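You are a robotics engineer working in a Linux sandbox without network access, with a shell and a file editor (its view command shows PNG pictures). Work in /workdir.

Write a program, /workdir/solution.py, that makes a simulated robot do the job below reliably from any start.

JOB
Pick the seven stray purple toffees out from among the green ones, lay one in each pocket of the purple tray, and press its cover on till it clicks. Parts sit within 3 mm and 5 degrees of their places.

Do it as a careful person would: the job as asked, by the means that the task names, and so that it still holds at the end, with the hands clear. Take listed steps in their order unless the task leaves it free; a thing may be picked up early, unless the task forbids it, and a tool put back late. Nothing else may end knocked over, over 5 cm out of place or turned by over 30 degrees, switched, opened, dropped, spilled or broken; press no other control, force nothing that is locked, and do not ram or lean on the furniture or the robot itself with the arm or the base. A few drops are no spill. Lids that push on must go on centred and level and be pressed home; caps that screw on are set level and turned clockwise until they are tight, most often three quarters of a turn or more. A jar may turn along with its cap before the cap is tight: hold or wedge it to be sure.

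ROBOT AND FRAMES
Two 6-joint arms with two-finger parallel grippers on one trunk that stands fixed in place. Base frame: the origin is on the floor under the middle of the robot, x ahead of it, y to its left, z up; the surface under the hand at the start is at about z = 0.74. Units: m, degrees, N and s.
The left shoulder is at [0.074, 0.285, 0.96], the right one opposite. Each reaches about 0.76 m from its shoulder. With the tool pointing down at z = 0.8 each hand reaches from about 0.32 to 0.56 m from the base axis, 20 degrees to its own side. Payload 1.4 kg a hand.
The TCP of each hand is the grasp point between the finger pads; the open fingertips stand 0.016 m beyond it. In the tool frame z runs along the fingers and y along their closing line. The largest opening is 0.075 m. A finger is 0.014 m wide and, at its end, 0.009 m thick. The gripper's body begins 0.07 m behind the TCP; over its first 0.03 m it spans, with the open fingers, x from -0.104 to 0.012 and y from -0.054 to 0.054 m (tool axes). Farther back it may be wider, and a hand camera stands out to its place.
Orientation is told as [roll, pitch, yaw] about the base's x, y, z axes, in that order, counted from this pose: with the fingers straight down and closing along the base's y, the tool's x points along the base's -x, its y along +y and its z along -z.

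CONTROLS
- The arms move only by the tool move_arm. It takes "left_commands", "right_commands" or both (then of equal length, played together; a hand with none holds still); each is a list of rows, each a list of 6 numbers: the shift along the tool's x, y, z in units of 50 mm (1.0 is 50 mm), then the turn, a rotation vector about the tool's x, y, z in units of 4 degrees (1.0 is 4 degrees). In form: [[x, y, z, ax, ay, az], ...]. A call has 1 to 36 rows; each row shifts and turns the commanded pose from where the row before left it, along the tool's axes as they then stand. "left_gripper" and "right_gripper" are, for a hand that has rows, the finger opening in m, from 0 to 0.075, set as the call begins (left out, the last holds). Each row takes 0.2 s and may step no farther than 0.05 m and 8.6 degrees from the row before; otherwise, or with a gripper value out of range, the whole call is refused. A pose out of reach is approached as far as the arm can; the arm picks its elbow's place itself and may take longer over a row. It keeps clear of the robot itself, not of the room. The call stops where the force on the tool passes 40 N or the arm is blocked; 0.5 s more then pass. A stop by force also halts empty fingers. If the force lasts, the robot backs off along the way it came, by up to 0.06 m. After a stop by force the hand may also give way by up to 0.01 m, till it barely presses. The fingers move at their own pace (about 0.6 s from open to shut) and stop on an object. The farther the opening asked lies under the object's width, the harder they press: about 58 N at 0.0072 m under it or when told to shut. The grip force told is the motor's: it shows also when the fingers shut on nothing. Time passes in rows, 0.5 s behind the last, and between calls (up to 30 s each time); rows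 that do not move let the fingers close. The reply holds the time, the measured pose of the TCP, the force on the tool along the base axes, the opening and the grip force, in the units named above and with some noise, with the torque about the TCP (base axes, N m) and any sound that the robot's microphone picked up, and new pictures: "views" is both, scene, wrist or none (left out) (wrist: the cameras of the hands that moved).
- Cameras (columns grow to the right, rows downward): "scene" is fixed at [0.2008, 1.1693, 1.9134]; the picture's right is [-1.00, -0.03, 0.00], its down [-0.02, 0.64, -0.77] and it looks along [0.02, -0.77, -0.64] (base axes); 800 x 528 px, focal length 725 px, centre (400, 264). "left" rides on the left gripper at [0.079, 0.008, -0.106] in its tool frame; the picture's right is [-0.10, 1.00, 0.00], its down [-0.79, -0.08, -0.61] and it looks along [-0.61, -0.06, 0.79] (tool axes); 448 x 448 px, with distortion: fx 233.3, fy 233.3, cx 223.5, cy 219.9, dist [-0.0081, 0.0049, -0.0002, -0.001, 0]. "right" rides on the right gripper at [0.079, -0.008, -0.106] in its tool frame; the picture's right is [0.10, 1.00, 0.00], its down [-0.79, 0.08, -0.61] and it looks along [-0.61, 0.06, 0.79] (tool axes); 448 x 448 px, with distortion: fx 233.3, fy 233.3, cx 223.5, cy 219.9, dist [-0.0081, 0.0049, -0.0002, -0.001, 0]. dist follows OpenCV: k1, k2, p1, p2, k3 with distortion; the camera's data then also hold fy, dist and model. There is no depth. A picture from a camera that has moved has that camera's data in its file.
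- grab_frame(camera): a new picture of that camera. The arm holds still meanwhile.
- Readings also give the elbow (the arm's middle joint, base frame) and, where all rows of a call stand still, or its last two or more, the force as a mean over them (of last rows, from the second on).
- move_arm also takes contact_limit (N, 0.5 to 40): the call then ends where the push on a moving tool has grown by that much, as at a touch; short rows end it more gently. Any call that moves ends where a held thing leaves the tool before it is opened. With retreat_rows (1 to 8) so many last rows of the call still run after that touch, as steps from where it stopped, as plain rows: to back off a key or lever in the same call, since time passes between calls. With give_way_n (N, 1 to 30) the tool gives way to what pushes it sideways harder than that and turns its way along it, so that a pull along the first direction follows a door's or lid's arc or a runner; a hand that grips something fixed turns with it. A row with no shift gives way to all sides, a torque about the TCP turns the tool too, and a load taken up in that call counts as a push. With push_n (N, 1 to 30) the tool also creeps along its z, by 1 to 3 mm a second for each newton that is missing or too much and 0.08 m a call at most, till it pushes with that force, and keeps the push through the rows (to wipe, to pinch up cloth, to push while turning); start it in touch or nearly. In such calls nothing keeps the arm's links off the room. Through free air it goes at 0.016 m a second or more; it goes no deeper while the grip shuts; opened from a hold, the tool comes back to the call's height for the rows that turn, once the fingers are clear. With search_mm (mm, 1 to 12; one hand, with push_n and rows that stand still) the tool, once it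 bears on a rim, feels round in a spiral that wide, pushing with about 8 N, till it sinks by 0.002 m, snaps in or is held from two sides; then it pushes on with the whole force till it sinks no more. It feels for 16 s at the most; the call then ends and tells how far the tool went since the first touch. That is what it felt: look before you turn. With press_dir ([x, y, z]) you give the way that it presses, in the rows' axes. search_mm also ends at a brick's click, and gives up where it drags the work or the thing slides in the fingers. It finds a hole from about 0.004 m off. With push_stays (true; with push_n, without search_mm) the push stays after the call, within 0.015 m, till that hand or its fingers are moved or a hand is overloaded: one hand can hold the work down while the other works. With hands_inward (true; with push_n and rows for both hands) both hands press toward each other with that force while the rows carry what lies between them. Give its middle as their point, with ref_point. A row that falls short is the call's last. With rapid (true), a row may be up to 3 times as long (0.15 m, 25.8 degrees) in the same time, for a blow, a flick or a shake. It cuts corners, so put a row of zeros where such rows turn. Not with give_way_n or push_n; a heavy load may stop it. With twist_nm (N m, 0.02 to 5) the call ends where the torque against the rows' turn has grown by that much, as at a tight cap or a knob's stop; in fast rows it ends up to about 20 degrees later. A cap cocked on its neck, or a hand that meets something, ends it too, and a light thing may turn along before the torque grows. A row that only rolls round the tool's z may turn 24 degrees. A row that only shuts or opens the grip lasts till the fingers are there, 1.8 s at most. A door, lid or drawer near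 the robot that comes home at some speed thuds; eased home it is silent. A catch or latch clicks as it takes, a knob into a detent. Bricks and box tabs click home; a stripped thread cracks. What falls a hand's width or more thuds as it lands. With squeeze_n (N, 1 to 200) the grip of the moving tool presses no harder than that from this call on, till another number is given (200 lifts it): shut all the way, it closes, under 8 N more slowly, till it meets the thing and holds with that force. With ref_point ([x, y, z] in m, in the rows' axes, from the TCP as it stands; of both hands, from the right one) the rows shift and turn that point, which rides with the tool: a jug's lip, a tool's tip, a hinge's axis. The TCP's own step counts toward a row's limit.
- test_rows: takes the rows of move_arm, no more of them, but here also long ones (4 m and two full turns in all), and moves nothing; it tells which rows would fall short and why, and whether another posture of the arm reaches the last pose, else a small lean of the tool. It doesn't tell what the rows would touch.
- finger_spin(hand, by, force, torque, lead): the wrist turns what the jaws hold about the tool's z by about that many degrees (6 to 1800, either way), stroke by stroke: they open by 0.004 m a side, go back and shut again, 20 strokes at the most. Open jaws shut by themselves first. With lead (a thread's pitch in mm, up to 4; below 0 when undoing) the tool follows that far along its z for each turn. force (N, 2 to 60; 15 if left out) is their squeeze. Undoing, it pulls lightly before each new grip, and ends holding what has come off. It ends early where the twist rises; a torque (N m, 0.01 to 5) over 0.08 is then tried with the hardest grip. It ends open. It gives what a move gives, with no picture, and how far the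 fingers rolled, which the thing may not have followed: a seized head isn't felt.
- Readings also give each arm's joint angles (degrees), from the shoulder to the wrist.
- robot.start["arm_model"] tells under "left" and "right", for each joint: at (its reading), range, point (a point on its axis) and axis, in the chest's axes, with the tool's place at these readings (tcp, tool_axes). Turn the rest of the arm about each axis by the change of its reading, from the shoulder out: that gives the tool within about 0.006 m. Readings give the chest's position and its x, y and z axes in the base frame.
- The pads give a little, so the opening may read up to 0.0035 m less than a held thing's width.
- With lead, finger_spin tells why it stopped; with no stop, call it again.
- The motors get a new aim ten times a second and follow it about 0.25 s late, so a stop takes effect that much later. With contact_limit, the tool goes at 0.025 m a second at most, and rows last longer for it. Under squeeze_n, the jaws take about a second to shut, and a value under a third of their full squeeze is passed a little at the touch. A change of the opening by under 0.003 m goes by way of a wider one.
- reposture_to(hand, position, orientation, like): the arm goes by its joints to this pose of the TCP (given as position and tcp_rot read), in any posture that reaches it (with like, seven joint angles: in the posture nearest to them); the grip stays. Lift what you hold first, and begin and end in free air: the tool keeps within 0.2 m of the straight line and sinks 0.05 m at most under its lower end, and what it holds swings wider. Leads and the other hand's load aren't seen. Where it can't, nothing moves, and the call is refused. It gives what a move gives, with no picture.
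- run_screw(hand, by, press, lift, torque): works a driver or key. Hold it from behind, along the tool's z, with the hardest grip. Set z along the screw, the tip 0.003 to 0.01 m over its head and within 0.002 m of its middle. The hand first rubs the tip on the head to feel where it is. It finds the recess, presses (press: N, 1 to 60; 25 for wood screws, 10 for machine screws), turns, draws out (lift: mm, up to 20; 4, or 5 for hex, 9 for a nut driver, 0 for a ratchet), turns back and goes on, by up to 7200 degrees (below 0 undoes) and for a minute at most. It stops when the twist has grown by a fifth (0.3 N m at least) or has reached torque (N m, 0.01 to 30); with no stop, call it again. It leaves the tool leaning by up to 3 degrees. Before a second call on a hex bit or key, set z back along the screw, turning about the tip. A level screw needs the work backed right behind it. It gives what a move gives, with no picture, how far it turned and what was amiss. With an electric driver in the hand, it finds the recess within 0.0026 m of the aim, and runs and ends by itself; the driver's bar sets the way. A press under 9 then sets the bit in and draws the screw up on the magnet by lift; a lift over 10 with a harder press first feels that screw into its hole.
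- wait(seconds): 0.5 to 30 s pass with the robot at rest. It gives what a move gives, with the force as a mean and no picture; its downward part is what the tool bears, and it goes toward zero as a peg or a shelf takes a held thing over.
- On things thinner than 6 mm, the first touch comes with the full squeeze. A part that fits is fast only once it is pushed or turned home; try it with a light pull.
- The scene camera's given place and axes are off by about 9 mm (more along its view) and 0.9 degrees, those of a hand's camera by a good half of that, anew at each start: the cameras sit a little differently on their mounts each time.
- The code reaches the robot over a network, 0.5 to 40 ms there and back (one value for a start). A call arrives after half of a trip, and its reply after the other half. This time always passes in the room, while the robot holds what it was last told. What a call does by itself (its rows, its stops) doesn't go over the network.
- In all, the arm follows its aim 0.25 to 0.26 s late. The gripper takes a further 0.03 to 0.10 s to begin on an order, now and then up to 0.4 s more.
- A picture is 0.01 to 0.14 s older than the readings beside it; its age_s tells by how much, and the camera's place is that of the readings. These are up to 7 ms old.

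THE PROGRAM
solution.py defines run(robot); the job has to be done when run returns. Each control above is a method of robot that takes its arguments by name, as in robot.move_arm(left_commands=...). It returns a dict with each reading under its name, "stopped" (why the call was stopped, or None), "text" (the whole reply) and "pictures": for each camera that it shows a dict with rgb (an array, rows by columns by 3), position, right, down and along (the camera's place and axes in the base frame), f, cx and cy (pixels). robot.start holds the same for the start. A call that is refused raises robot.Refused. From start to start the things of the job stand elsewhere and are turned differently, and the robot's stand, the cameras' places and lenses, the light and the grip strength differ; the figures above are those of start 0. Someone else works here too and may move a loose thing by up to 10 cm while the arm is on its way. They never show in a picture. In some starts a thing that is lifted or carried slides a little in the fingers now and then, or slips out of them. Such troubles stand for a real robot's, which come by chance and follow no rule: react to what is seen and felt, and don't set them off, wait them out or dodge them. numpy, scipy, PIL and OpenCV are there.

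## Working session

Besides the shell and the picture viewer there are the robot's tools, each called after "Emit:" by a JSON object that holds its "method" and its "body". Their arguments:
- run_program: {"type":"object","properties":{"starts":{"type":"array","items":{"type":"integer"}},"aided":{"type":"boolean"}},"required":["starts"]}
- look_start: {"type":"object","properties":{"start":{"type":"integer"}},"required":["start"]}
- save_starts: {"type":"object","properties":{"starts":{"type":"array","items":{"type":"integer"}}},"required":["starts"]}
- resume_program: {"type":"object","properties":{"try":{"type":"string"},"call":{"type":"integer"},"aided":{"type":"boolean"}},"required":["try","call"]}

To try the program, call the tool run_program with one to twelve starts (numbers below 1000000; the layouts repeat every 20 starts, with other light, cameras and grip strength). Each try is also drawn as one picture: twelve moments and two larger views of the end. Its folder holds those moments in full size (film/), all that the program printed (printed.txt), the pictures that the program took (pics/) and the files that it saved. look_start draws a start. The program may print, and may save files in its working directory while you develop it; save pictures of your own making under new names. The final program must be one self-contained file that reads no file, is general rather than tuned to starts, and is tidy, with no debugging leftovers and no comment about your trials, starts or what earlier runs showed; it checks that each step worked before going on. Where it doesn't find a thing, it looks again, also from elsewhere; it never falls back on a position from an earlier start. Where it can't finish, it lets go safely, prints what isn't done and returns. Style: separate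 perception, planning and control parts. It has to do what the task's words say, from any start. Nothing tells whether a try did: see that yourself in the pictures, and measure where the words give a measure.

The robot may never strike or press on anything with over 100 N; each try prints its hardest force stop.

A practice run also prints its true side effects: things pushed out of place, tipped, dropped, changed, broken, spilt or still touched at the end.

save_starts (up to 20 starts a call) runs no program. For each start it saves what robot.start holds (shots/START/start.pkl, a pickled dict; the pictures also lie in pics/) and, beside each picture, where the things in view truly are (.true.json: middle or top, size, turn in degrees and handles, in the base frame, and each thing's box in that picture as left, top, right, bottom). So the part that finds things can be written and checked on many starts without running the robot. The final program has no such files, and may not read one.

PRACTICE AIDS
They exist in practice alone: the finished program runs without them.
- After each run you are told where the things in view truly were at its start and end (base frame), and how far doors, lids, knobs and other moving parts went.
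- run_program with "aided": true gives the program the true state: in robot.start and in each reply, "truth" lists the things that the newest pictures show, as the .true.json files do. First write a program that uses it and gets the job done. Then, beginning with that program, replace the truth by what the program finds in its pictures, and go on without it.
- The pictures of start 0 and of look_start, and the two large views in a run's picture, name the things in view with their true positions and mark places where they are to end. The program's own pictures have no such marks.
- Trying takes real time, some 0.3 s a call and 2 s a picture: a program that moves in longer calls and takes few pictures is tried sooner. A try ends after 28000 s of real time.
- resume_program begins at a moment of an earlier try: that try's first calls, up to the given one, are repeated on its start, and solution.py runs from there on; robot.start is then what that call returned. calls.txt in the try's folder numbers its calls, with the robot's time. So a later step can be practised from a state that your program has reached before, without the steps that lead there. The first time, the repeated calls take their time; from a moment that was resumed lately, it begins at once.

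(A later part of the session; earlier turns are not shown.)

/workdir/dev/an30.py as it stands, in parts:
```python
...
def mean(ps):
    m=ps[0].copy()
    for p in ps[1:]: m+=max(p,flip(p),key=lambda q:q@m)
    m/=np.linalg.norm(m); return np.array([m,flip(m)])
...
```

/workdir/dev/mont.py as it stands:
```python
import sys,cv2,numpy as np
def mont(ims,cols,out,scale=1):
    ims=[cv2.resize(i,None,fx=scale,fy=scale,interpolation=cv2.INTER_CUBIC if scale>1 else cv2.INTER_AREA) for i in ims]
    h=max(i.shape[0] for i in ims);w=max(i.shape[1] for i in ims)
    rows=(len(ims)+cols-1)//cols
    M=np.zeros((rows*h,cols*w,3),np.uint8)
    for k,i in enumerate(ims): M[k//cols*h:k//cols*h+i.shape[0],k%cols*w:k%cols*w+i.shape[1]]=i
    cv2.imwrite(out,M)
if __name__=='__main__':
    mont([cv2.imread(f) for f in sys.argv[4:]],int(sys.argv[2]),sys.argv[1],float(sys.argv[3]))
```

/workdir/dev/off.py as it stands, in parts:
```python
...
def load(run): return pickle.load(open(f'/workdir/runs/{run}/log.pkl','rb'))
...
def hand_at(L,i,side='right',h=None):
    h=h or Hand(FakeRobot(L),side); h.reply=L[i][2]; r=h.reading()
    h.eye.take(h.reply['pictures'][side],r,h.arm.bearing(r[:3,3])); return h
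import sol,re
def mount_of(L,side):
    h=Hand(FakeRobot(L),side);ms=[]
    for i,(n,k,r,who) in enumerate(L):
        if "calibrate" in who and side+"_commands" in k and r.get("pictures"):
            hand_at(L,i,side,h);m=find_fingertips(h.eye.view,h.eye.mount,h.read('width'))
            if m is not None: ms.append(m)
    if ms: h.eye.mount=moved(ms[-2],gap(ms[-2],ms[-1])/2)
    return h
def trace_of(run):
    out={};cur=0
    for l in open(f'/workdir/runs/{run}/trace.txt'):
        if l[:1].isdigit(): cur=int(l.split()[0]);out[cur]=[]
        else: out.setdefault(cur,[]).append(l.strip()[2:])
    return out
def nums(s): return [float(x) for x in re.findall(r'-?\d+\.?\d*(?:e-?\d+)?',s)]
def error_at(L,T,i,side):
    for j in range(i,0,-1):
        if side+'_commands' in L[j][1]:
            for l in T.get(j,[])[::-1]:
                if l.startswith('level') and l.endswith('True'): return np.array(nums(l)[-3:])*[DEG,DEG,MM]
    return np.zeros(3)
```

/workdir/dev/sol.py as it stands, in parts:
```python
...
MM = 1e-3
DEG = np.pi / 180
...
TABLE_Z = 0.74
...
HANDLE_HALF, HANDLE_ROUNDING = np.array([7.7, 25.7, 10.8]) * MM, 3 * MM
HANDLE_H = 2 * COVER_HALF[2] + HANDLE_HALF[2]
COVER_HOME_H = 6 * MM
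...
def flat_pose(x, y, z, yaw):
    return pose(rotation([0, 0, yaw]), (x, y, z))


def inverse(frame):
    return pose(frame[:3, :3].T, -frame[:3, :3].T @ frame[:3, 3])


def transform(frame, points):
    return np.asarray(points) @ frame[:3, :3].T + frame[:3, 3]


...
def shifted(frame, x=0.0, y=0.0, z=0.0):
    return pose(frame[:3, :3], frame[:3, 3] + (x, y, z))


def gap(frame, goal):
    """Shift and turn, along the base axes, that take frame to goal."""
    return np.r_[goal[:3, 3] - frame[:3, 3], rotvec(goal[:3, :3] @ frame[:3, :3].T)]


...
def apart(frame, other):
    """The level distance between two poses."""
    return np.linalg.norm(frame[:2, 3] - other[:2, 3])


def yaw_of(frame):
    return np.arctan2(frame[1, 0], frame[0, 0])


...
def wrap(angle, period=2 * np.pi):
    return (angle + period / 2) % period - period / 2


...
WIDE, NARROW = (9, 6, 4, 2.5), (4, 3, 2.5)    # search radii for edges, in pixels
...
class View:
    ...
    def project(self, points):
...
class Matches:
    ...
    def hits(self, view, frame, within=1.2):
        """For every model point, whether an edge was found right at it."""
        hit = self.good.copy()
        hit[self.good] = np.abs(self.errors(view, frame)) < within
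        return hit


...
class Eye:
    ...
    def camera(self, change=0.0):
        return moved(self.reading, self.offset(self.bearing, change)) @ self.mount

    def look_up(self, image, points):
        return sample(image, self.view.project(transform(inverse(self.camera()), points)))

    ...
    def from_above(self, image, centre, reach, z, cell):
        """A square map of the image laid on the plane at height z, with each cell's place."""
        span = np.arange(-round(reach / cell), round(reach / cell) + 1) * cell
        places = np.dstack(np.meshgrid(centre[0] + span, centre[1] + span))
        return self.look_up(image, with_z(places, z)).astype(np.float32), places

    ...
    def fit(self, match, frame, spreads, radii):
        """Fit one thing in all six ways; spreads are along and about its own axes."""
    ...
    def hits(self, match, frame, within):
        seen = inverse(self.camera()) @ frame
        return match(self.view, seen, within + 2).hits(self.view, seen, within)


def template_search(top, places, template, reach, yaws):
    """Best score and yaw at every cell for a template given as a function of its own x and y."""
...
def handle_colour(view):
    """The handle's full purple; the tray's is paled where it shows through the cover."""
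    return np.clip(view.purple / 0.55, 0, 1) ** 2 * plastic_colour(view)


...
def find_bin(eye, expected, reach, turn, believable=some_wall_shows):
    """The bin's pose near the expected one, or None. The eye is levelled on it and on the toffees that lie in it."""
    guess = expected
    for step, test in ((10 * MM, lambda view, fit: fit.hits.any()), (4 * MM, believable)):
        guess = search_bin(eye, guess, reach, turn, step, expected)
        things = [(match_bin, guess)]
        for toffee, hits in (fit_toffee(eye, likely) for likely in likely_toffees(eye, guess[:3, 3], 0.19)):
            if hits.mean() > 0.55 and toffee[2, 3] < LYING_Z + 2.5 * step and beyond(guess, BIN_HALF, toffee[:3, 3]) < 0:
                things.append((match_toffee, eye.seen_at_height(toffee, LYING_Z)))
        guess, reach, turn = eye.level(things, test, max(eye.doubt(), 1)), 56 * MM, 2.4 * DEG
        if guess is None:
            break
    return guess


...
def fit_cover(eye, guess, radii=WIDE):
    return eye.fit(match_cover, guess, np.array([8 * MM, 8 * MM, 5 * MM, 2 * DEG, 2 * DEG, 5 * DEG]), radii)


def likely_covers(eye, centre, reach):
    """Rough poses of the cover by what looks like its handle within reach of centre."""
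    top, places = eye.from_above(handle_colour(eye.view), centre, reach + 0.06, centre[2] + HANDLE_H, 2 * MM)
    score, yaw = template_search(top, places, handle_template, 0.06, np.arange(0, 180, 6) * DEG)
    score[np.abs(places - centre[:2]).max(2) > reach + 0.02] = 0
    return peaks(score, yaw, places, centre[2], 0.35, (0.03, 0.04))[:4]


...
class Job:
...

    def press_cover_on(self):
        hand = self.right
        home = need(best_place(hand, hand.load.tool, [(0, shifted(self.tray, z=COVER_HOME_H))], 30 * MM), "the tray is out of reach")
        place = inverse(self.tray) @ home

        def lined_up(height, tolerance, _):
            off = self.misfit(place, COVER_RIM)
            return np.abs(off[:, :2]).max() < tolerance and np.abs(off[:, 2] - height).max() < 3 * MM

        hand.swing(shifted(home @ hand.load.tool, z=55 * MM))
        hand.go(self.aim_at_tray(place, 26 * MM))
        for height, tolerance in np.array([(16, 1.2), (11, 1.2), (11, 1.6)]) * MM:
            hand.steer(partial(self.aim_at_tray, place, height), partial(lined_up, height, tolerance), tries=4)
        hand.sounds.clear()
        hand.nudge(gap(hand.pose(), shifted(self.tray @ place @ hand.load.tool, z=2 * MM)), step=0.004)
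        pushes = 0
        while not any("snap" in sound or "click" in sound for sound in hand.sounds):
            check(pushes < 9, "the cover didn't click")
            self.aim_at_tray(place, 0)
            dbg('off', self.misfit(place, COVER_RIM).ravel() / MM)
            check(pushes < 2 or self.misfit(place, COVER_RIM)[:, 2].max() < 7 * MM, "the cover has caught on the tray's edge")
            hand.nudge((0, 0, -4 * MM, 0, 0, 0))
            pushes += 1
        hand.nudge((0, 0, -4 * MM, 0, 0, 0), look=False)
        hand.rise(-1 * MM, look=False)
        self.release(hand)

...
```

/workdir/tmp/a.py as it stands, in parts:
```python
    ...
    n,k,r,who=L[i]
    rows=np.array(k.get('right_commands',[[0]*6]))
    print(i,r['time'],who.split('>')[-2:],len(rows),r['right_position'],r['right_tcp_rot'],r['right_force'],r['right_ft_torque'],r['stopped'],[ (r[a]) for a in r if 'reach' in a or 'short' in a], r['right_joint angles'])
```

```bash
cd /workdir/dev; cat > an40.py <<'EOF'
from off import *
import glob,os
ims=[]
for run in sorted(os.path.basename(r) for r in glob.glob('../runs/028_start*')):
    L=load(run);T=trace_of(run)
    last=max(i for i,l in enumerate(L) if 'press_cover_on' in l[3])
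    i=next(j for j in range(last+1,len(L)) if L[j][2].get('pictures'))
    while i+1<len(L) and L[i+1][3]==L[i][3] and not L[i+1][1]['right_commands'][1:] and L[i+1][2].get('pictures'): i+=1
    h=mount_of(L,'right');hand_at(L,i,'right',h)
    lv=[l for l in T.get(i,[]) if l.startswith('level')]
    print(run,i,lv,[l for l in T.get(i,[]) if l.startswith('cover')])
    n=nums(lv[0]); 
    h.eye.error=error_at(L,T,i,'right')
    tray=flat_pose(n[1]*MM,n[2]*MM,TABLE_Z,n[4]*DEG)
    c=shifted(tray,z=COVER_HOME_H)
    print('   expected: cover',h.eye.hits(match_cover,c,1.5).mean().round(2),'handle',h.eye.hits(match_handle,c,1.5).mean().round(2),'n likely',len(likely_covers(h.eye,c[:3,3],15*MM)))
    s=h.eye.fit(match_handle, c, np.array([10 * MM, 10 * MM, 2 * MM, 0.3 * DEG, 0.3 * DEG, 6 * DEG]), WIDE)
    f=fit_cover(h.eye,s.pose)
    print('   handle fit',gap(c,s.pose)/([MM]*3+[DEG]*3),s.hits.mean().round(2),'cover fit',gap(c,f.pose)/([MM]*3+[DEG]*3),f.hits.mean().round(2),h.eye.hits(match_handle,f.pose,1.5).mean().round(2))
    v=h.eye.view
    top=transform(c,[(0,y*MM,HANDLE_H+HANDLE_HALF[2]) for y in range(-18,19,6)])
    print('   top purple',h.eye.look_up(v.purple,top),'green',h.eye.look_up(v.green,top).mean())
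    im=cv2.resize((np.clip(v.rgb,0,1)**.7*255).astype('uint8')[...,::-1].copy(),None,fx=2,fy=2,interpolation=cv2.INTER_CUBIC)
    seen=inverse(h.eye.camera())@c
    for e in (handle_edges,shell_edges):
        pts,pix,nor,good=e(v,seen,4)
        for p,q,g in zip(v.project(transform(seen,pts)),pix,good):
            cv2.circle(im,tuple((p*2+.5).astype(int).tolist()),1,(0,255,0) if g else (0,0,255),-1)
    cv2.putText(im,run,(153,16),0,.6,(0,255,255),2)
    ims.append(im[0:480,150:750])
mont([ims[k] for k in (0,2,3,5,8,9)],3,'../tmp/a.png')
EOF
python3 an40.py
```

```text
028_start40 503 ['level match_tray 1 [ 283.4  -293.71  740.  ] -76.96 104 370 [-3.82 -3.03  6.61] True'] ['cover [ 282.73 -291.75  751.91] [-1.23 -0.49] -77.37 0.66']
   expected: cover 0.42 handle 0.13 n likely 1
   handle fit [-2.37  2.66  0.74  0.   -0.06 -2.07] 0.38 cover fit [-0.68  1.85  5.97 -1.26 -0.49 -0.33] 0.66 0.38
   top purple [0.41 0.43 0.44 0.47 0.49 0.51 0.54] green 0.66895276
028_start41 737 ['level match_tray 1 [ 259.91 -239.25  740.  ] -90.89 66 370 [-0.95  1.37  4.16] True'] ['cover [ 263.13 -239.99  749.1 ] [0.98 1.11] -91.98 0.68']
   expected: cover 0.17 handle 0.19 n likely 1
   handle fit [ 3.84 -1.37  1.13  0.03  0.02 -0.48] 0.5 cover fit [ 3.23 -0.74  3.1   0.96  1.11 -1.08] 0.68 0.5
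   top purple [0.36 0.34 0.37 0.39 0.42 0.45 0.49] green 0.76297987
028_start43 516 ['level match_tray 1 [ 269.62 -348.8   740.  ] -92.44 83 370 [-4.   -5.06 -1.85] True'] ['cover [0. 0. 0.] [0. 0.] 0 0.37']
   expected: cover 0.43 handle 0.06 n likely 1
   handle fit [ 0.61  2.74  0.68 -0.    0.    0.38] 0.25 cover fit [ 1.8   0.8   1.37 -2.23  0.55 -0.07] 0.62 0.22
   top purple [0.4  0.43 0.45 0.47 0.51 0.54 0.55] green 0.6589712
028_start45 592 ['level match_tray 1 [ 270.07 -293.43  740.  ] -77.34 92 370 [-2.26 -2.69  9.16] True'] ['cover [0. 0. 0.] [0. 0.] 0 0.37']
   expected: cover 0.2 handle 0.0 n likely 1
   handle fit [-2.7   1.97  0.   -0.   -0.   -0.04] 0.15 cover fit [-1.48  1.42  7.42 -0.38  0.38 -0.03] 0.58 0.07
   top purple [0.49 0.5  0.51 0.53 0.54 0.56 0.58] green 0.6047045
028_start47 528 ['level match_tray 1 [ 336.61 -535.69  740.  ] -65.55 76 370 [ 1.08 -0.14  8.57] True'] ['cover [ 336.1  -534.03  751.67] [ 0.19 -1.81] -66.07 0.71']
   expected: cover 0.33 handle 0.34 n likely 1
   handle fit [-1.77  0.78  0.2  -0.1  -0.02  0.01] 0.72 cover fit [-0.5   1.66  5.67  0.19 -1.8  -0.51] 0.71 0.57
   top purple [0.56 0.59 0.59 0.57 0.56 0.55 0.56] green 0.51141596
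028_start48 634 ['level match_tray 1 [ 269.19 -296.51  740.  ] -79.82 70 370 [ 0.24 -0.86  2.39] True'] ['cover [0. 0. 0.] [0. 0.] 0 0.37']
   expected: cover 0.28 handle 0.1 n likely 1
   handle fit [ 2.85  0.03  0.38  0.    0.   -1.76] 0.23 cover fit [ 3.59  0.6   3.96  0.46  1.05 -0.44] 0.55 0.13
   top purple [0.36 0.38 0.41 0.43 0.45 0.48 0.5 ] green 0.71610767
028_start49 674 ['level match_tray 1 [ 258.69 -230.7   740.  ] -95.0 97 370 [-1.5  -1.02  2.74] True'] ['cover [ 260.44 -232.24  747.39] [ 0.46 -1.27] -95.44 0.72']
   expected: cover 0.33 handle 0.22 n likely 1
   handle fit [ 0.78 -1.72  0.61  0.04 -0.01 -0.54] 0.69 cover fit [ 1.8  -1.57  1.45  0.46 -1.28 -0.42] 0.72 0.69
   top purple [0.28 0.31 0.33 0.38 0.42 0.46 0.49] green 0.8314637
028_start51 637 ['level match_tray 1 [ 281.81 -480.13  740.  ] -88.67 79 370 [ 0.92 -3.58  0.95] True'] ['cover [ 279.52 -481.67  748.46] [ 1.07 -0.53] -89.1 0.58']
   expected: cover 0.25 handle 0.03 n likely 1
   handle fit [-2.89 -2.31  0.98  0.08  0.   -0.24] 0.26 cover fit [-2.3  -1.55  2.46  1.07 -0.52 -0.44] 0.58 0.35
   top purple [0.6  0.61 0.61 0.65 0.64 0.66 0.67] green 0.45904812
028_start53 507 ['level match_tray 1 [ 276.88 -289.41  740.  ] -76.2 74 370 [-2.72 -0.21  4.74] True'] ['cover [0. 0. 0.] [0. 0.] 0 0.37']
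   expected: cover 0.31 handle 0.01 n likely 1
   handle fit [1.9  3.52 0.1  0.03 0.02 9.93] 0.25 cover fit [ 1.27  1.24  2.27 -2.46  0.64 -0.14] 0.58 0.23
   top purple [0.47 0.48 0.49 0.51 0.52 0.54 0.56] green 0.66269505
028_start54 529 ['level match_tray 1 [ 280.53 -289.19  740.  ] -76.02 54 370 [ 1.02 -0.85  8.26] True'] ['cover [0. 0. 0.] [0. 0.] 0 0.37']
   expected: cover 0.34 handle 0.16 n likely 1
   handle fit [-0.29  0.7   0.   -0.   -0.    7.31] 0.21 cover fit [ 0.59  1.08  7.55  1.04  2.11 -0.61] 0.57 0.15
   top purple [0.44 0.45 0.47 0.47 0.5  0.53 0.54] green 0.6862689
028_start56 653 ['level match_tray 1 [ 256.19 -268.39  740.  ] -89.29 115 370 [ 0.39 -0.39 10.44] True'] ['cover [ 253.98 -268.46  751.14] [-0.69 -0.22] -89.58 0.59']
   expected: cover 0.25 handle 0.22 n likely 1
   handle fit [-4.88  0.45  0.65 -0.01 -0.02  0.08] 0.41 cover fit [-2.22 -0.06  5.14 -0.69 -0.21 -0.29] 0.59 0.35
   top purple [0.44 0.47 0.5  0.51 0.54 0.56 0.58] green 0.6276187
028_start59 601 ['level match_tray 1 [ 279.55 -280.43  740.  ] -104.05 88 370 [-1.88  2.7   9.27] True'] ['cover [ 280.42 -279.91  751.62] [ 0.21 -0.56] -104.73 0.65']
   expected: cover 0.34 handle 0.62 n likely 1
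   handle fit [ 0.41  0.59  0.87 -0.01 -0.   -0.79] 0.63 cover fit [ 0.88  0.52  5.62  0.22 -0.56 -0.68] 0.65 0.6
   top purple [0.39 0.41 0.45 0.47 0.5  0.53 0.55] green 0.7374931
```

View /workdir/tmp/a.png

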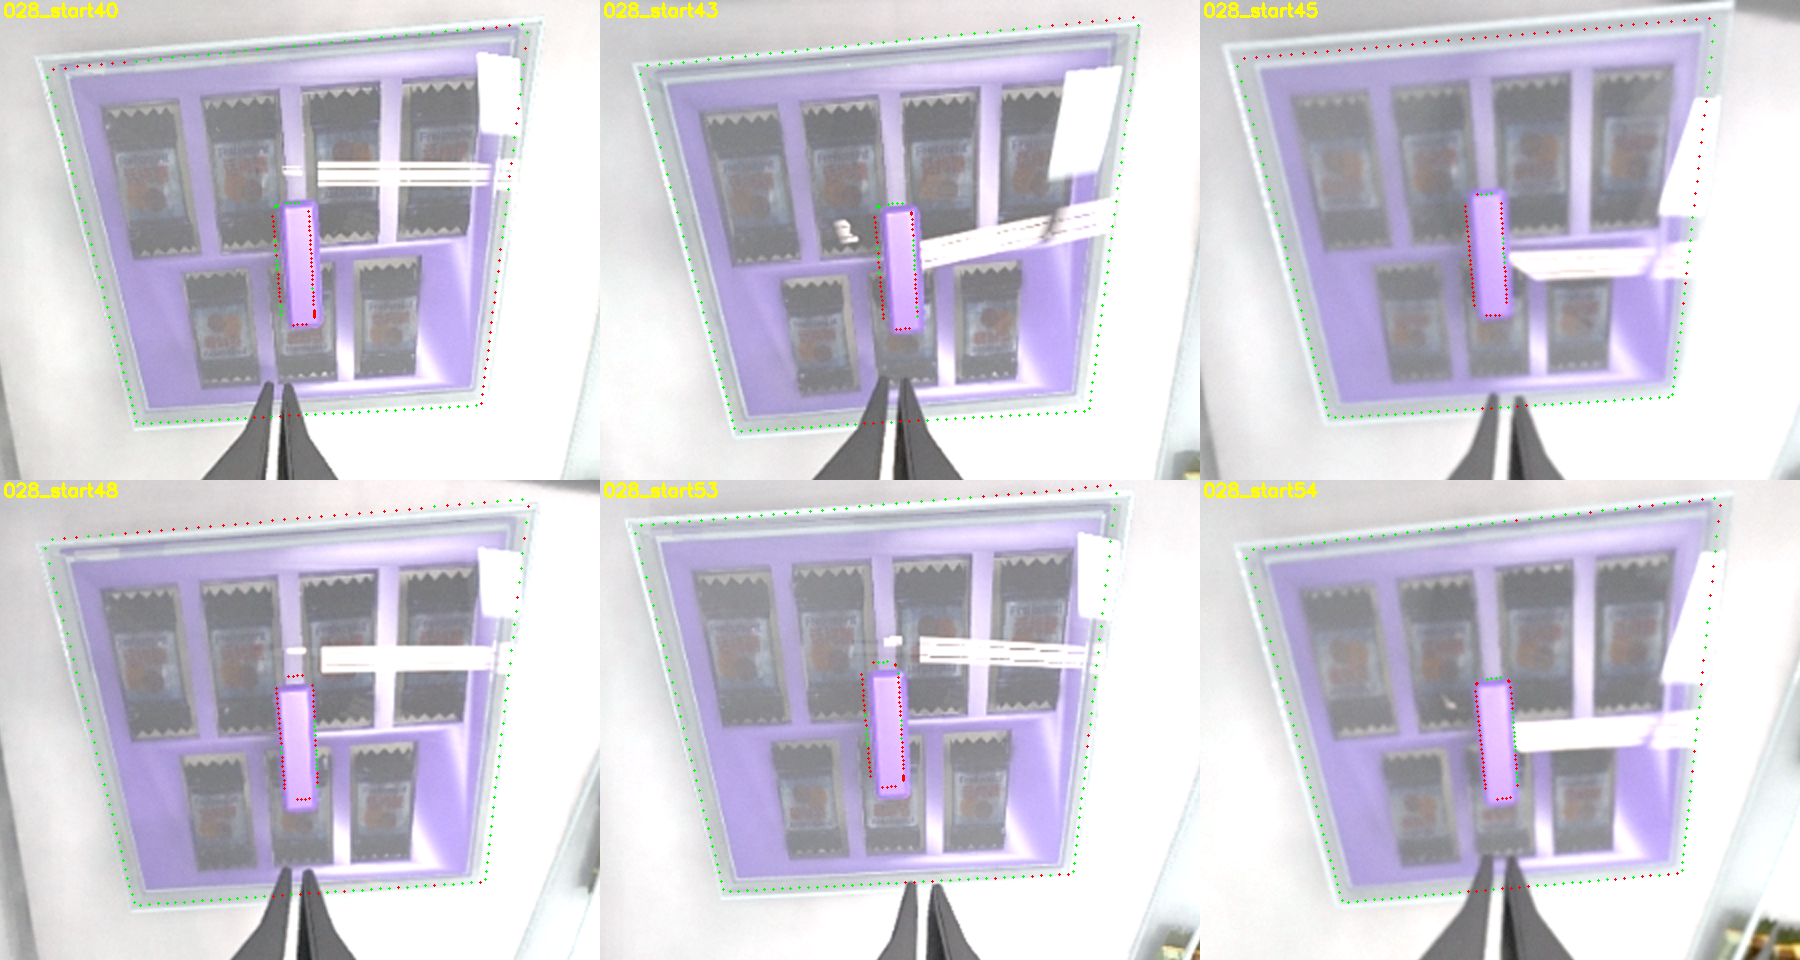

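```bash
cd /workdir/dev; cat > an41.py <<'EOF'
from off import *
import glob,os
def at(L,T,h,i):
    hand_at(L,i,'right',h)
    lv=[l for l in T.get(i,[]) if l.startswith('level') and l.endswith('True')]
    if not lv: return None
    n=nums(lv[0]); h.eye.error=error_at(L,T,i,'right')
    return flat_pose(n[1]*MM,n[2]*MM,TABLE_Z,n[4]*DEG)
def rep(eye,tray):
    c=shifted(tray,z=COVER_HOME_H)
    hs=likely_covers(eye,c[:3,3],5*MM)
    top, places = eye.from_above(handle_colour(eye.view), c[:3,3], 0.065, c[2,3] + HANDLE_H, 2 * MM)
    score, yaw = template_search(top, places, handle_template, 0.06, np.arange(0, 180, 6) * DEG)
    score[np.abs(places - c[:2,3]).max(2) > 0.012] = 0
    return f"score {score.max():.2f}",[(round(apart(x,tray)/MM,1),round(wrap(yaw_of(x)-yaw_of(tray),np.pi)/DEG)) for x in hs], fit_cover(eye,c).hits.mean().round(2)
for run in sorted(os.path.basename(r) for r in glob.glob('../runs/028_start*')+glob.glob('../runs/023_start*')):
    if not os.path.exists(f'../runs/{run}/log.pkl'): continue
    L=load(run);T=trace_of(run)
    last=max(i for i,l in enumerate(L) if 'press_cover_on' in l[3])
    h=mount_of(L,'right')
    pos=[i for i in T if i>last and any(l.startswith('level') for l in T[i])][:1]
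    neg=[i for i in T if i<last and any(l.startswith('POCKETS') for l in T[i])][-1:]
    out=[]
    for i in pos+neg:
        tray=at(L,T,h,i); out.append(None if tray is None else rep(h.eye,tray))
    print(run,*out,sep='  |  ')
EOF
python3 an41.py
```

```text
028_start40  |  ('score 0.72', [(np.float64(5.7), -1)], np.float64(0.66))  |  ('score 0.31', [], np.float64(0.17))
028_start41  |  ('score 0.63', [(np.float64(8.0), -5)], np.float64(0.68))  |  ('score 0.29', [], np.float64(0.13))
028_start43  |  ('score 0.72', [(np.float64(4.5), 2)], np.float64(0.61))  |  ('score 0.31', [], np.float64(0.17))
028_start45  |  ('score 0.84', [(np.float64(2.8), -1)], np.float64(0.59))  |  ('score 0.32', [(np.float64(26.8), -12)], np.float64(0.15))
028_start47  |  ('score 0.88', [(np.float64(2.8), 0)], np.float64(0.7))  |  ('score 0.37', [(np.float64(2.0), -90)], np.float64(0.25))
028_start48  |  ('score 0.67', [(np.float64(4.0), -4)], np.float64(0.55))  |  ('score 0.31', [(np.float64(27.8), -10)], np.float64(0.24))
028_start49  |  ('score 0.60', [(np.float64(6.3), -1)], np.float64(0.71))  |  ('score 0.30', [], np.float64(0.07))
028_start51  |  ('score 0.91', [(np.float64(4.5), -1)], np.float64(0.59))  |  ('score 0.36', [(np.float64(22.4), 89)], np.float64(0.37))
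028_start53  |  ('score 0.81', [(np.float64(7.2), -2)], np.float64(0.61))  |  ('score 0.34', [(np.float64(26.8), -13)], np.float64(0.4))
028_start54  |  ('score 0.78', [(np.float64(4.0), -2)], np.float64(0.59))  |  ('score 0.29', [(np.float64(26.8), -14)], np.float64(0.18))
028_start56  |  ('score 0.80', [(np.float64(2.8), -1)], np.float64(0.59))  |  ('score 0.33', [], np.float64(0.16))
028_start59  |  ('score 0.76', [(np.float64(6.0), 2)], np.float64(0.64))  |  ('score 0.31', [], np.float64(0.2))
```

```bash
cd /workdir; for s in 40 41 45 51; do echo == $s; cat runs/028_start$s/printed.txt; grep -n "recover\|locate_tray" runs/028_start$s/trace.txt | cut -c1-150 | head -20; done
```

```text
== 40
Trying again: no empty pocket is within reach
Trying again: the load slipped out
Done.
1:1 1.1 persist>inspect_tray>locate_tray>look_at>work_with>swing l [0.2816, 0.3999, 0.978] [0.2, 0.2, 0.1] F[3.6, 1.4, 1.4] w0.0752 g0.1  
2:4 4.0 persist>inspect_tray>locate_tray>look_at>work_with>calibrate>swing r [0.4402, -0.1998, 0.9399] [0.3, -19.9, 0.2] F[-1.2, -1.2, -1.2] w0.075 g0
4:6 5.8 persist>inspect_tray>locate_tray>look_at>work_with>calibrate>swing r [0.4397, -0.2492, 0.9397] [-0.3, -24.8, 9.5] F[1.4, 0.9, 0.3] w0.075 g0.0
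6:8 7.9 persist>inspect_tray>locate_tray>look_at>work_with>calibrate>swing r [0.4396, -0.1504, 0.9429] [-0.1, -20.4, 20.0] F[-1.4, -0.5, -0.8] w0.075 
7:9 8.6 persist>inspect_tray>locate_tray>look_at>work_with>calibrate>swing r [0.4396, -0.1504, 0.9429] [-0.1, -20.4, 20.0] F[-1.0, 0.2, -1.5] w0.075 g
9:11 11.8 persist>inspect_tray>locate_tray>look_at>swing r [0.3275, -0.3429, 0.9032] [-0.2, 14.0, -8.2] F[-0.1, 0.3, 0.3] w0.0036 g0.0  
583:341 428.3 persist>move_on><genexpr>>fill_pocket>locate_tray>look_at>swing r [0.3303, -0.2923, 0.9027] [0.4, 16.2, 3.2] F[1.0, 1.1, -0.2] w0.0303 g
584:342 429.1 persist>move_on><genexpr>>fill_pocket>locate_tray>look_at>swing r [0.3302, -0.2923, 0.9027] [0.4, 16.2, 3.2] F[1.8, 0.1, 0.1] w0.0303 g1
== 41
Trying again: the fingers met something
Trying again: the fingers met something
Trying again: the cover has caught on the tray's edge
Done.
1:1 0.8 persist>inspect_tray>locate_tray>look_at>work_with>swing l [0.2803, 0.4003, 0.9771] [0.4, 0.2, 0.2] F[1.0, 0.3, -1.5] w0.075 g0.1  
2:4 3.8 persist>inspect_tray>locate_tray>look_at>work_with>calibrate>swing r [0.4372, -0.198, 0.9413] [-0.1, -19.7, 0.2] F[-1.2, -0.8, 0.0] w0.0752 g0
4:6 5.5 persist>inspect_tray>locate_tray>look_at>work_with>calibrate>swing r [0.4404, -0.2487, 0.9392] [-0.3, -24.6, 9.7] F[1.3, 0.5, -0.6] w0.0752 g0
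6:8 8.2 persist>inspect_tray>locate_tray>look_at>swing r [0.3274, -0.3357, 0.9142] [0.1, 14.9, -7.5] F[-0.9, 0.1, -0.5] w0.0036 g0.1  
635:375 508.5 persist>recover>rise r [0.389, 0.0112, 0.8322] [1.5, 16.7, -16.3] F[5.8, 5.5, -1.4] w0.0414 g0.2  
704:406 551.5 persist>recover>rise r [0.3902, 0.0134, 0.8327] [2.3, 17.4, -16.0] F[-5.4, -3.2, -1.8] w0.0424 g0.0  
1244:699 971.9 persist>locate_tray>look_at>swing r [0.3191, -0.2288, 0.9073] [1.8, 14.0, 15.5] F[-1.1, -0.9, -2.1] w0.0153 g42.5  
== 45
Trying again: the fingers met something
Done.
1:1 3.5 persist>inspect_tray>locate_tray>look_at>work_with>swing l [0.2822, 0.4012, 0.979] [0.8, 0.0, 0.0] F[1.6, 0.2, 1.2] w0.0749 g0.1  
2:4 6.6 persist>inspect_tray>locate_tray>look_at>work_with>calibrate>swing r [0.4391, -0.2007, 0.9435] [0.0, -20.2, 0.4] F[-0.5, -0.3, 0.5] w0.0753 g0
4:6 8.3 persist>inspect_tray>locate_tray>look_at>work_with>calibrate>swing r [0.4398, -0.2494, 0.9387] [-0.2, -24.5, 9.7] F[0.6, -0.2, 0.6] w0.0753 g0
6:8 11.1 persist>inspect_tray>locate_tray>look_at>swing r [0.3278, -0.3335, 0.9163] [0.2, 14.8, -7.5] F[-1.6, 0.4, -0.7] w0.0047 g0.0  
766:455 598.0 persist>recover>rise r [0.2454, -0.0116, 0.838] [-2.4, 16.8, -50.5] F[-0.7, -0.7, -1.7] w0.038 g0.0  
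== 51
Trying again: the fingers met something
Trying again: the fingers met something
Done.
1:1 1.3 persist>inspect_tray>locate_tray>look_at>work_with>swing l [0.2799, 0.4001, 0.9773] [0.1, 0.5, 0.2] F[0.0, -0.9, -0.8] w0.075 g0.0  
2:5 5.8 persist>inspect_tray>locate_tray>look_at>work_with>calibrate>swing r [0.439, -0.2009, 0.9424] [0.3, -19.7, 0.2] F[-0.6, -0.5, 0.7] w0.0751 g0.
4:7 7.6 persist>inspect_tray>locate_tray>look_at>work_with>calibrate>swing r [0.4406, -0.2501, 0.939] [-0.5, -24.8, 10.0] F[0.3, -0.1, 0.1] w0.0751 g0
6:9 10.5 persist>inspect_tray>locate_tray>look_at>swing r [0.3191, -0.3355, 0.9137] [0.3, 14.8, -7.7] F[-1.0, 0.1, -0.3] w0.004 g0.0  
593:328 418.9 persist>recover>rise r [0.5013, -0.2529, 0.828] [0.9, -2.8, 0.8] F[-4.7, -0.3, -0.8] w0.035 g0.1  
663:356 461.7 persist>recover>rise r [0.4995, -0.2438, 0.8291] [0.8, -1.9, 0.3] F[-0.9, 0.3, -1.0] w0.0382 g0.1  
```

```bash
cd /workdir; sed -n 560,625p runs/028_start40/trace.txt | cut -c1-190
```

```text
   # steer [-0.19  1.04 -8.45  0.22 -0.04  0.14]
326 410.4 persist>move_on><genexpr>>fill_pocket>pick>steer>nudge r [0.3114, 0.1545, 0.7728] [1.2, -23.2, 92.7] F[-1.6, -2.4, 0.8] w0.0422 g0.1  
327 411.1 persist>move_on><genexpr>>fill_pocket>pick>steer>nudge r [0.3118, 0.1543, 0.7733] [1.2, -23.3, 92.7] F[-0.1, 0.0, 0.9] w0.0422 g0.0  
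   # toffee [311.39 168.09 753.39] 3.2 0.78 None
   # steer [ 0.38 -0.26  3.28 -0.17 -0.24  0.02]
329 412.8 persist>move_on><genexpr>>fill_pocket>pick>steer>nudge r [0.312, 0.1537, 0.7734] [1.3, -23.1, 92.6] F[-0.9, -0.6, -0.6] w0.0422 g0.0  
   # toffee [311.84 168.34 753.51] 3.15 0.78 None
   # steer [ 0.61  0.6   3.3   0.04 -0.32  0.03]
   # toffee [311.84 168.34 753.51] 3.15 0.78 None
   # steer [ 0.61  0.6  -5.7   0.04 -0.32  0.03]
331 414.6 persist>move_on><genexpr>>fill_pocket>pick>reach_down>steer>nudge r [0.3137, 0.1555, 0.7737] [0.8, -23.2, 92.8] F[-1.6, -1.5, 0.4] w0.0422 g0.0  
   # toffee [311.5  167.9  753.56] 3.34 0.78 None
   # steer [-1.38 -1.65 -5.95 -0.08  0.13  0.22]
333 416.3 persist>move_on><genexpr>>fill_pocket>pick>reach_down>steer>nudge r [0.3127, 0.154, 0.7684] [0.7, -23.3, 93.2] F[0.5, -0.4, 1.0] w0.0422 g0.1  
   # toffee [311.21 167.84 753.45] 3.33 0.78 None
   # steer [-0.68 -0.21 -0.77 -0.18  0.22 -0.15]
335 419.7 persist>move_on><genexpr>>fill_pocket>pick>grip r [0.3123, 0.1533, 0.7664] [0.7, -23.3, 93.2] F[1.6, 1.3, 1.1] w0.0303 g16.5  
   # toffee [311.22 168.82 753.67] 2.63 0.75 None
   # grip [  0.29 -15.6    9.61] planned [ -0.   -14.07  11.14]
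337 421.9 persist>move_on><genexpr>>fill_pocket>pick>rise r [0.3117, 0.1503, 0.8287] [1.2, -22.5, 93.0] F[-0.1, 0.0, 0.1] w0.0303 g16.6  
   # held 0.93 0.9 0.9
   # measured 0.56 0.61 [ 0.09  0.6  -0.55 -0.06  1.7   0.44]
338 422.7 persist>move_on><genexpr>>fill_pocket>rise r [0.3119, 0.1508, 0.8323] [1.3, -22.5, 93.0] F[-0.4, -1.6, -0.1] w0.0303 g16.2  
341 428.3 persist>move_on><genexpr>>fill_pocket>locate_tray>look_at>swing r [0.3303, -0.2923, 0.9027] [0.4, 16.2, 3.2] F[1.0, 1.1, -0.2] w0.0303 g16.1  
342 429.1 persist>move_on><genexpr>>fill_pocket>locate_tray>look_at>swing r [0.3302, -0.2923, 0.9027] [0.4, 16.2, 3.2] F[1.8, 0.1, 0.1] w0.0303 g16.6  
   # level match_tray 1 [ 282.03 -288.77  740.  ] -77.19 189 370 [-1.88 -3.39 -4.28] True
344 433.2 persist>move_on><genexpr>>fill_pocket>put_in_pocket>swing r [0.315, -0.3292, 0.829] [2.1, -21.4, 12.5] F[1.2, -0.2, 0.0] w0.0303 g17.2  
   # held 0.93 0.92 0.89
   # level match_tray 1 [ 281.97 -286.81  740.  ] -76.35 129 370 [-0.11 -2.36  2.12] True
346 435.8 persist>move_on><genexpr>>fill_pocket>put_in_pocket>go r [0.3117, -0.3272, 0.7897] [0.8, -22.4, 13.8] F[-0.3, -1.0, 0.3] w0.0303 g16.3  
   # held 0.9 0.89 0.86
   # level match_tray 1 [ 280.96 -285.91  740.  ] -76.28 109 370 [ 0.05 -2.44  2.27] True
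   # steer [ -0.27   2.93 -12.06  -0.62   0.11   0.45]
348 438.1 persist>move_on><genexpr>>fill_pocket>put_in_pocket>steer>nudge r [0.312, -0.324, 0.7785] [-0.2, -22.3, 14.8] F[0.2, -1.1, 0.1] w0.0303 g16.3  
   # held 0.89 0.88 0.85
   # level match_tray 1 [ 281.03 -285.77  740.  ] -76.4 102 370 [ 0.07 -2.53  2.03] True
   # steer [-0.58 -0.19 -0.62  0.28  0.33 -0.25]
   # held 0.89 0.88 0.85
   # level match_tray 1 [ 281.03 -285.77  740.  ] -76.4 102 370 [ 0.07 -2.53  2.03] True
   # steer [-0.58 -0.19 -8.62  0.28  0.33 -0.26]
350 439.9 persist>move_on><genexpr>>fill_pocket>put_in_pocket>steer>nudge r [0.31, -0.3244, 0.769] [0.2, -21.8, 14.7] F[-0.2, 0.0, 1.4] w0.0303 g16.6  
   # held 0.88 0.87 0.84
   # level match_tray 1 [ 280.62 -286.68  740.  ] -76.49 89 370 [ 0.03 -2.42  1.78] True
   # steer [ 0.95 -0.75  1.14  0.09 -0.36 -0.4 ]
352 441.4 persist>move_on><genexpr>>fill_pocket>put_in_pocket>steer>nudge r [0.3118, -0.3239, 0.7693] [0.0, -22.1, 14.4] F[-0.3, 0.2, 0.1] w0.0303 g16.4  
   # held 0.89 0.88 0.84
   # level match_tray 1 [ 280.7  -285.95  740.  ] -76.39 90 370 [ 0.14 -2.39  1.79] True
   # steer [-0.71 -0.47  0.82  0.05 -0.05  0.07]
   # misfit [-0.26  0.79  7.27] way 0.0 lean 24.45 tips 1.16
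354 443.3 persist>move_on><genexpr>>fill_pocket>put_in_pocket>grip r [0.3119, -0.3243, 0.7692] [0.0, -22.1, 14.3] F[-1.2, 0.7, 0.9] w0.0364 g0.1  
   # level match_tray 1 [ 280.72 -286.31  740.  ] -76.5 93 370 [ 0.13 -2.44  1.82] True
   # RELEASED 6
   # print [-0.25 -0.5   2.25] 0.83
   # OFFSET 6 [-0.25 -0.5   2.25]
355 445.0 persist>move_on><genexpr>>fill_pocket>put_in_pocket>rise r [0.3108, -0.3242, 0.8326] [0.1, -21.9, 14.4] F[0.3, -1.1, -2.5] w0.0364 g0.1  
358 448.5 persist>inspect_tray>look_at>swing r [0.3297, -0.2907, 0.8453] [-0.1, 17.2, 3.2] F[0.4, 0.8, 0.8] w0.0031 g0.0  
359 449.3 persist>inspect_tray>look_at>swing r [0.3296, -0.2902, 0.8454] [-0.1, 17.2, 3.3] F[0.1, -1.0, -0.1] w0.0031 g0.1  
   # level match_tray 1 [ 281.69 -287.61  740.  ] -76.97 169 370 [-1.77 -3.39 -4.79] True
   # print [-0.25  0.25 -0.75] 0.94
   # OFFSET 0 [-1.    0.75 -1.5 ]
   # print [ 0.25 -0.5   0.  ] 0.95
   # OFFSET 1 [ 1.51 -8.5   0.75]
   # print [ 0.    0.   -0.75] 0.92
   # OFFSET 2 [0.5  1.25 0.  ]
   # print [-0.5   0.25  0.  ] 0.92
   # OFFSET 3 [0.75 1.74 0.75]
```

```bash
cd /workdir; sed -n 1205,1246p runs/028_start41/trace.txt | cut -c1-190; echo; sed -n 610,636p runs/028_start41/trace.txt | cut -c1-190
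```

```text
677 945.6 persist>take_cover>grip_cover>grip r [0.4597, -0.2633, 0.7892] [1.5, 8.8, 7.8] F[1.2, 0.2, 0.7] w0.0153 g41.8  
   # cover [ 458.73 -263.12  740.2 ] [0.23 0.13] 97.63 0.7
679 948.2 persist>take_cover>rise r [0.4598, -0.2636, 0.8325] [1.5, 9.0, 7.8] F[0.3, 0.3, -2.2] w0.0153 g42.1  
   # cover held 0.67 [-0.07 -0.13 -0.03 -0.36  0.12  0.04] 0.71
681 951.2 persist>press_cover_on>swing r [0.269, -0.2399, 0.8442] [0.6, 9.3, -1.3] F[1.7, 0.4, -1.4] w0.0153 g41.9  
682 951.9 persist>press_cover_on>swing r [0.269, -0.2399, 0.8442] [0.6, 9.3, -1.3] F[0.0, 0.0, -2.1] w0.0153 g42.3  
   # cover held 0.47 [-0.42 -1.66 -0.88  0.44  0.51 -0.11] 0.6
   # level match_tray 1 [ 269.2  -242.15  740.  ] -91.6 94 370 [-1.74 -0.5  -2.7 ] True
684 955.1 persist>press_cover_on>go r [0.2699, -0.2405, 0.8173] [1.4, 8.4, -1.0] F[0.2, 0.3, -0.5] w0.0153 g41.8  
   # cover held 0.59 [ 0.03  0.06  0.04  0.21 -0.05  0.04] 0.63
   # level match_tray 1 [ 269.13 -242.51  740.  ] -91.75 100 370 [-1.66 -0.66 -2.68] True
   # steer [-1.94 -2.08 -5.62  0.38  0.47 -0.5 ]
686 958.2 persist>press_cover_on>steer>nudge r [0.2685, -0.2431, 0.8122] [1.8, 8.8, -1.5] F[0.1, 0.1, -1.7] w0.0153 g41.9  
   # cover held 0.56 [ 0.16  0.07  0.51  0.43 -0.26  0.04] 0.6
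   # level match_tray 1 [ 269.37 -242.64  740.  ] -91.8 98 370 [-1.63 -0.67 -2.67] True
   # steer [-0.3   0.39 -0.53 -0.05  0.09  0.01]
   # cover held 0.56 [ 0.16  0.07  0.51  0.43 -0.26  0.04] 0.6
   # level match_tray 1 [ 269.34 -242.62  740.  ] -91.8 97 370 [-1.62 -0.67 -2.67] True
   # steer [-0.33  0.41 -5.52 -0.06  0.09  0.01]
688 960.4 persist>press_cover_on>steer>nudge r [0.2675, -0.2429, 0.8066] [1.8, 8.8, -1.5] F[-0.2, -0.3, -1.7] w0.0153 g42.4  
   # cover held 0.56 [-0.28 -0.68 -2.61 -2.54  0.39  0.17] 0.61
   # level match_tray 1 [ 269.26 -242.48  740.  ] -91.79 96 370 [-1.68 -0.78 -2.82] True
   # steer [ 0.59  0.35  0.23 -0.04  0.21  0.02]
   # cover held 0.56 [-0.28 -0.68 -2.61 -2.54  0.39  0.17] 0.61
   # level match_tray 1 [ 269.29 -242.49  740.  ] -91.78 96 370 [-1.69 -0.8  -2.83] True
   # steer [ 0.62  0.34  0.24 -0.03  0.23  0.03]
690 963.0 persist>press_cover_on>nudge r [0.2672, -0.2435, 0.8023] [1.7, 9.3, -1.6] F[0.2, 0.5, 1.5] w0.0153 g41.9  
   # cover held 0.54 [ 0.89 -0.13 -1.07 -0.43 -1.11  0.01] 0.64
   # level match_tray 1 [ 269.74 -243.05  740.  ] -92.0 92 370 [-1.8  -0.77 -1.96] True
   # off [-0.45  1.42  7.26 -0.7   1.42  8.02 -0.45  1.73  6.64 -0.71  1.73  7.4 ]
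692 964.9 persist>press_cover_on>nudge r [0.2677, -0.2431, 0.8017] [1.7, 9.2, -1.6] F[-1.3, 0.6, 5.5] w0.0153 g42.3  
   # cover held 0.55 [ 0.8  -0.26 -1.02 -0.57 -1.    0.02] 0.63
   # level match_tray 1 [ 270.34 -242.65  740.  ] -92.02 96 370 [-1.8  -0.7  -1.87] True
   # off [-0.44  1.46  6.83 -0.75  1.46  7.49 -0.44  1.83  6.16 -0.75  1.83  6.82]
694 966.8 persist>press_cover_on>nudge r [0.2668, -0.2433, 0.7988] [1.7, 9.5, -1.6] F[-0.9, 1.1, 5.9] w0.0153 g42.0  
   # cover held 0.24 [ 0.73 -2.24 -0.45 -3.69 -0.94  0.01] 0.57
   # level match_tray 1 [ 270.17 -242.33  740.  ] -92.12 94 370 [-1.49  0.06 -0.66] True
   # off [-0.08  0.75  6.57 -0.61  0.61 -0.12 -0.1   1.49  9.35 -0.63  1.36  2.66]
695 968.4 persist>rise r [0.2667, -0.2436, 0.8289] [1.8, 9.5, -1.4] F[0.8, -1.7, -4.3] w0.0153 g41.7  
699 971.9 persist>locate_tray>look_at>swing r [0.3191, -0.2288, 0.9073] [1.8, 14.0, 15.5] F[-1.1, -0.9, -2.1] w0.0153 g42.5  
   # level match_tray 1 [ 267.1  -240.08  740.  ] -91.54 124 370 [-1.26 -0.51 -3.24] True
701 976.1 persist>press_cover_on>swing r [0.2677, -0.241, 0.8456] [0.1, 12.2, -1.0] F[2.4, -0.2, -1.8] w0.0153 g41.8  

361 495.2 persist>move_on>fill_pocket>pick>swing r [0.3829, 0.0113, 0.8292] [1.3, 17.1, -14.6] F[-2.6, -2.1, -0.7] w0.0414 g0.1  
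362 495.9 persist>move_on>fill_pocket>pick>swing r [0.3829, 0.0112, 0.8292] [1.3, 17.1, -14.6] F[-2.3, -1.2, 0.6] w0.0414 g0.0  
   # toffee [396.9    4.64 755.3 ] 73.23 0.97 None
364 497.9 persist>move_on>fill_pocket>pick>go r [0.3838, 0.0098, 0.7952] [1.1, 17.2, -16.2] F[0.0, 0.0, 0.3] w0.0414 g0.0  
   # toffee [396.76   5.86 756.32] 73.35 0.94 None
   # steer [ 1.06 -0.38 -6.52  0.05  0.22 -0.15]
366 499.6 persist>move_on>fill_pocket>pick>steer>nudge r [0.3853, 0.0089, 0.79] [1.1, 17.2, -16.3] F[-0.6, -0.3, 0.7] w0.0414 g0.1  
   # toffee [396.83   6.02 756.71] 73.4 0.97 None
   # steer [-0.36  0.67 -0.92  0.05  0.21  0.  ]
   # toffee [396.83   6.02 756.72] 73.4 0.97 None
   # steer [ -0.36   0.67 -10.92   0.05   0.21   0.  ]
368 501.5 persist>move_on>fill_pocket>pick>steer>nudge r [0.3839, 0.0096, 0.7816] [1.2, 17.8, -16.4] F[-0.4, 0.6, 0.8] w0.0414 g0.0  
   # toffee [396.88   6.09 756.8 ] 73.22 0.92 None
   # steer [ 1.09  0.07 -2.44 -0.22 -0.33 -0.04]
   # toffee [396.88   6.09 756.8 ] 73.22 0.92 None
   # steer [  1.09   0.08 -11.43  -0.22  -0.33  -0.04]
370 503.5 persist>move_on>fill_pocket>pick>reach_down>steer>nudge r [0.3829, 0.0097, 0.7758] [1.1, 18.3, -16.3] F[-2.6, 0.4, 3.3] w0.0414 g0.1  
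   # toffee [397.73   6.17 756.27] 73.32 0.92 None
   # steer [ 2.94  0.03 -6.17 -0.27 -0.83 -0.05]
372 505.1 persist>move_on>fill_pocket>pick>reach_down>steer>nudge r [0.3836, 0.01, 0.7749] [0.7, 18.2, -16.6] F[-4.6, -2.5, 5.3] w0.0417 g0.1  
   # toffee [398.36   6.42 755.77] 73.33 0.92 None
   # steer [ 2.87 -0.02 -5.77  0.12 -0.84  0.14]
374 506.7 persist>move_on>fill_pocket>pick>reach_down>steer>nudge r [0.3837, 0.0096, 0.7743] [0.6, 18.1, -16.6] F[-1.5, 0.0, 6.7] w0.0417 g0.0  
   # toffee [398.55   6.05 755.16] 73.35 0.89 None
   # steer [ 2.96  0.   -5.77  0.24 -0.78  0.14]
375 508.5 persist>recover>rise r [0.389, 0.0112, 0.8322] [1.5, 16.7, -16.3] F[5.8, 5.5, -1.4] w0.0414 g0.2  
378 512.8 persist>inspect_tray>look_at>swing r [0.32, -0.23, 0.8597] [2.9, 15.8, 15.6] F[1.7, 0.9, -0.7] w0.0043 g0.1  
```

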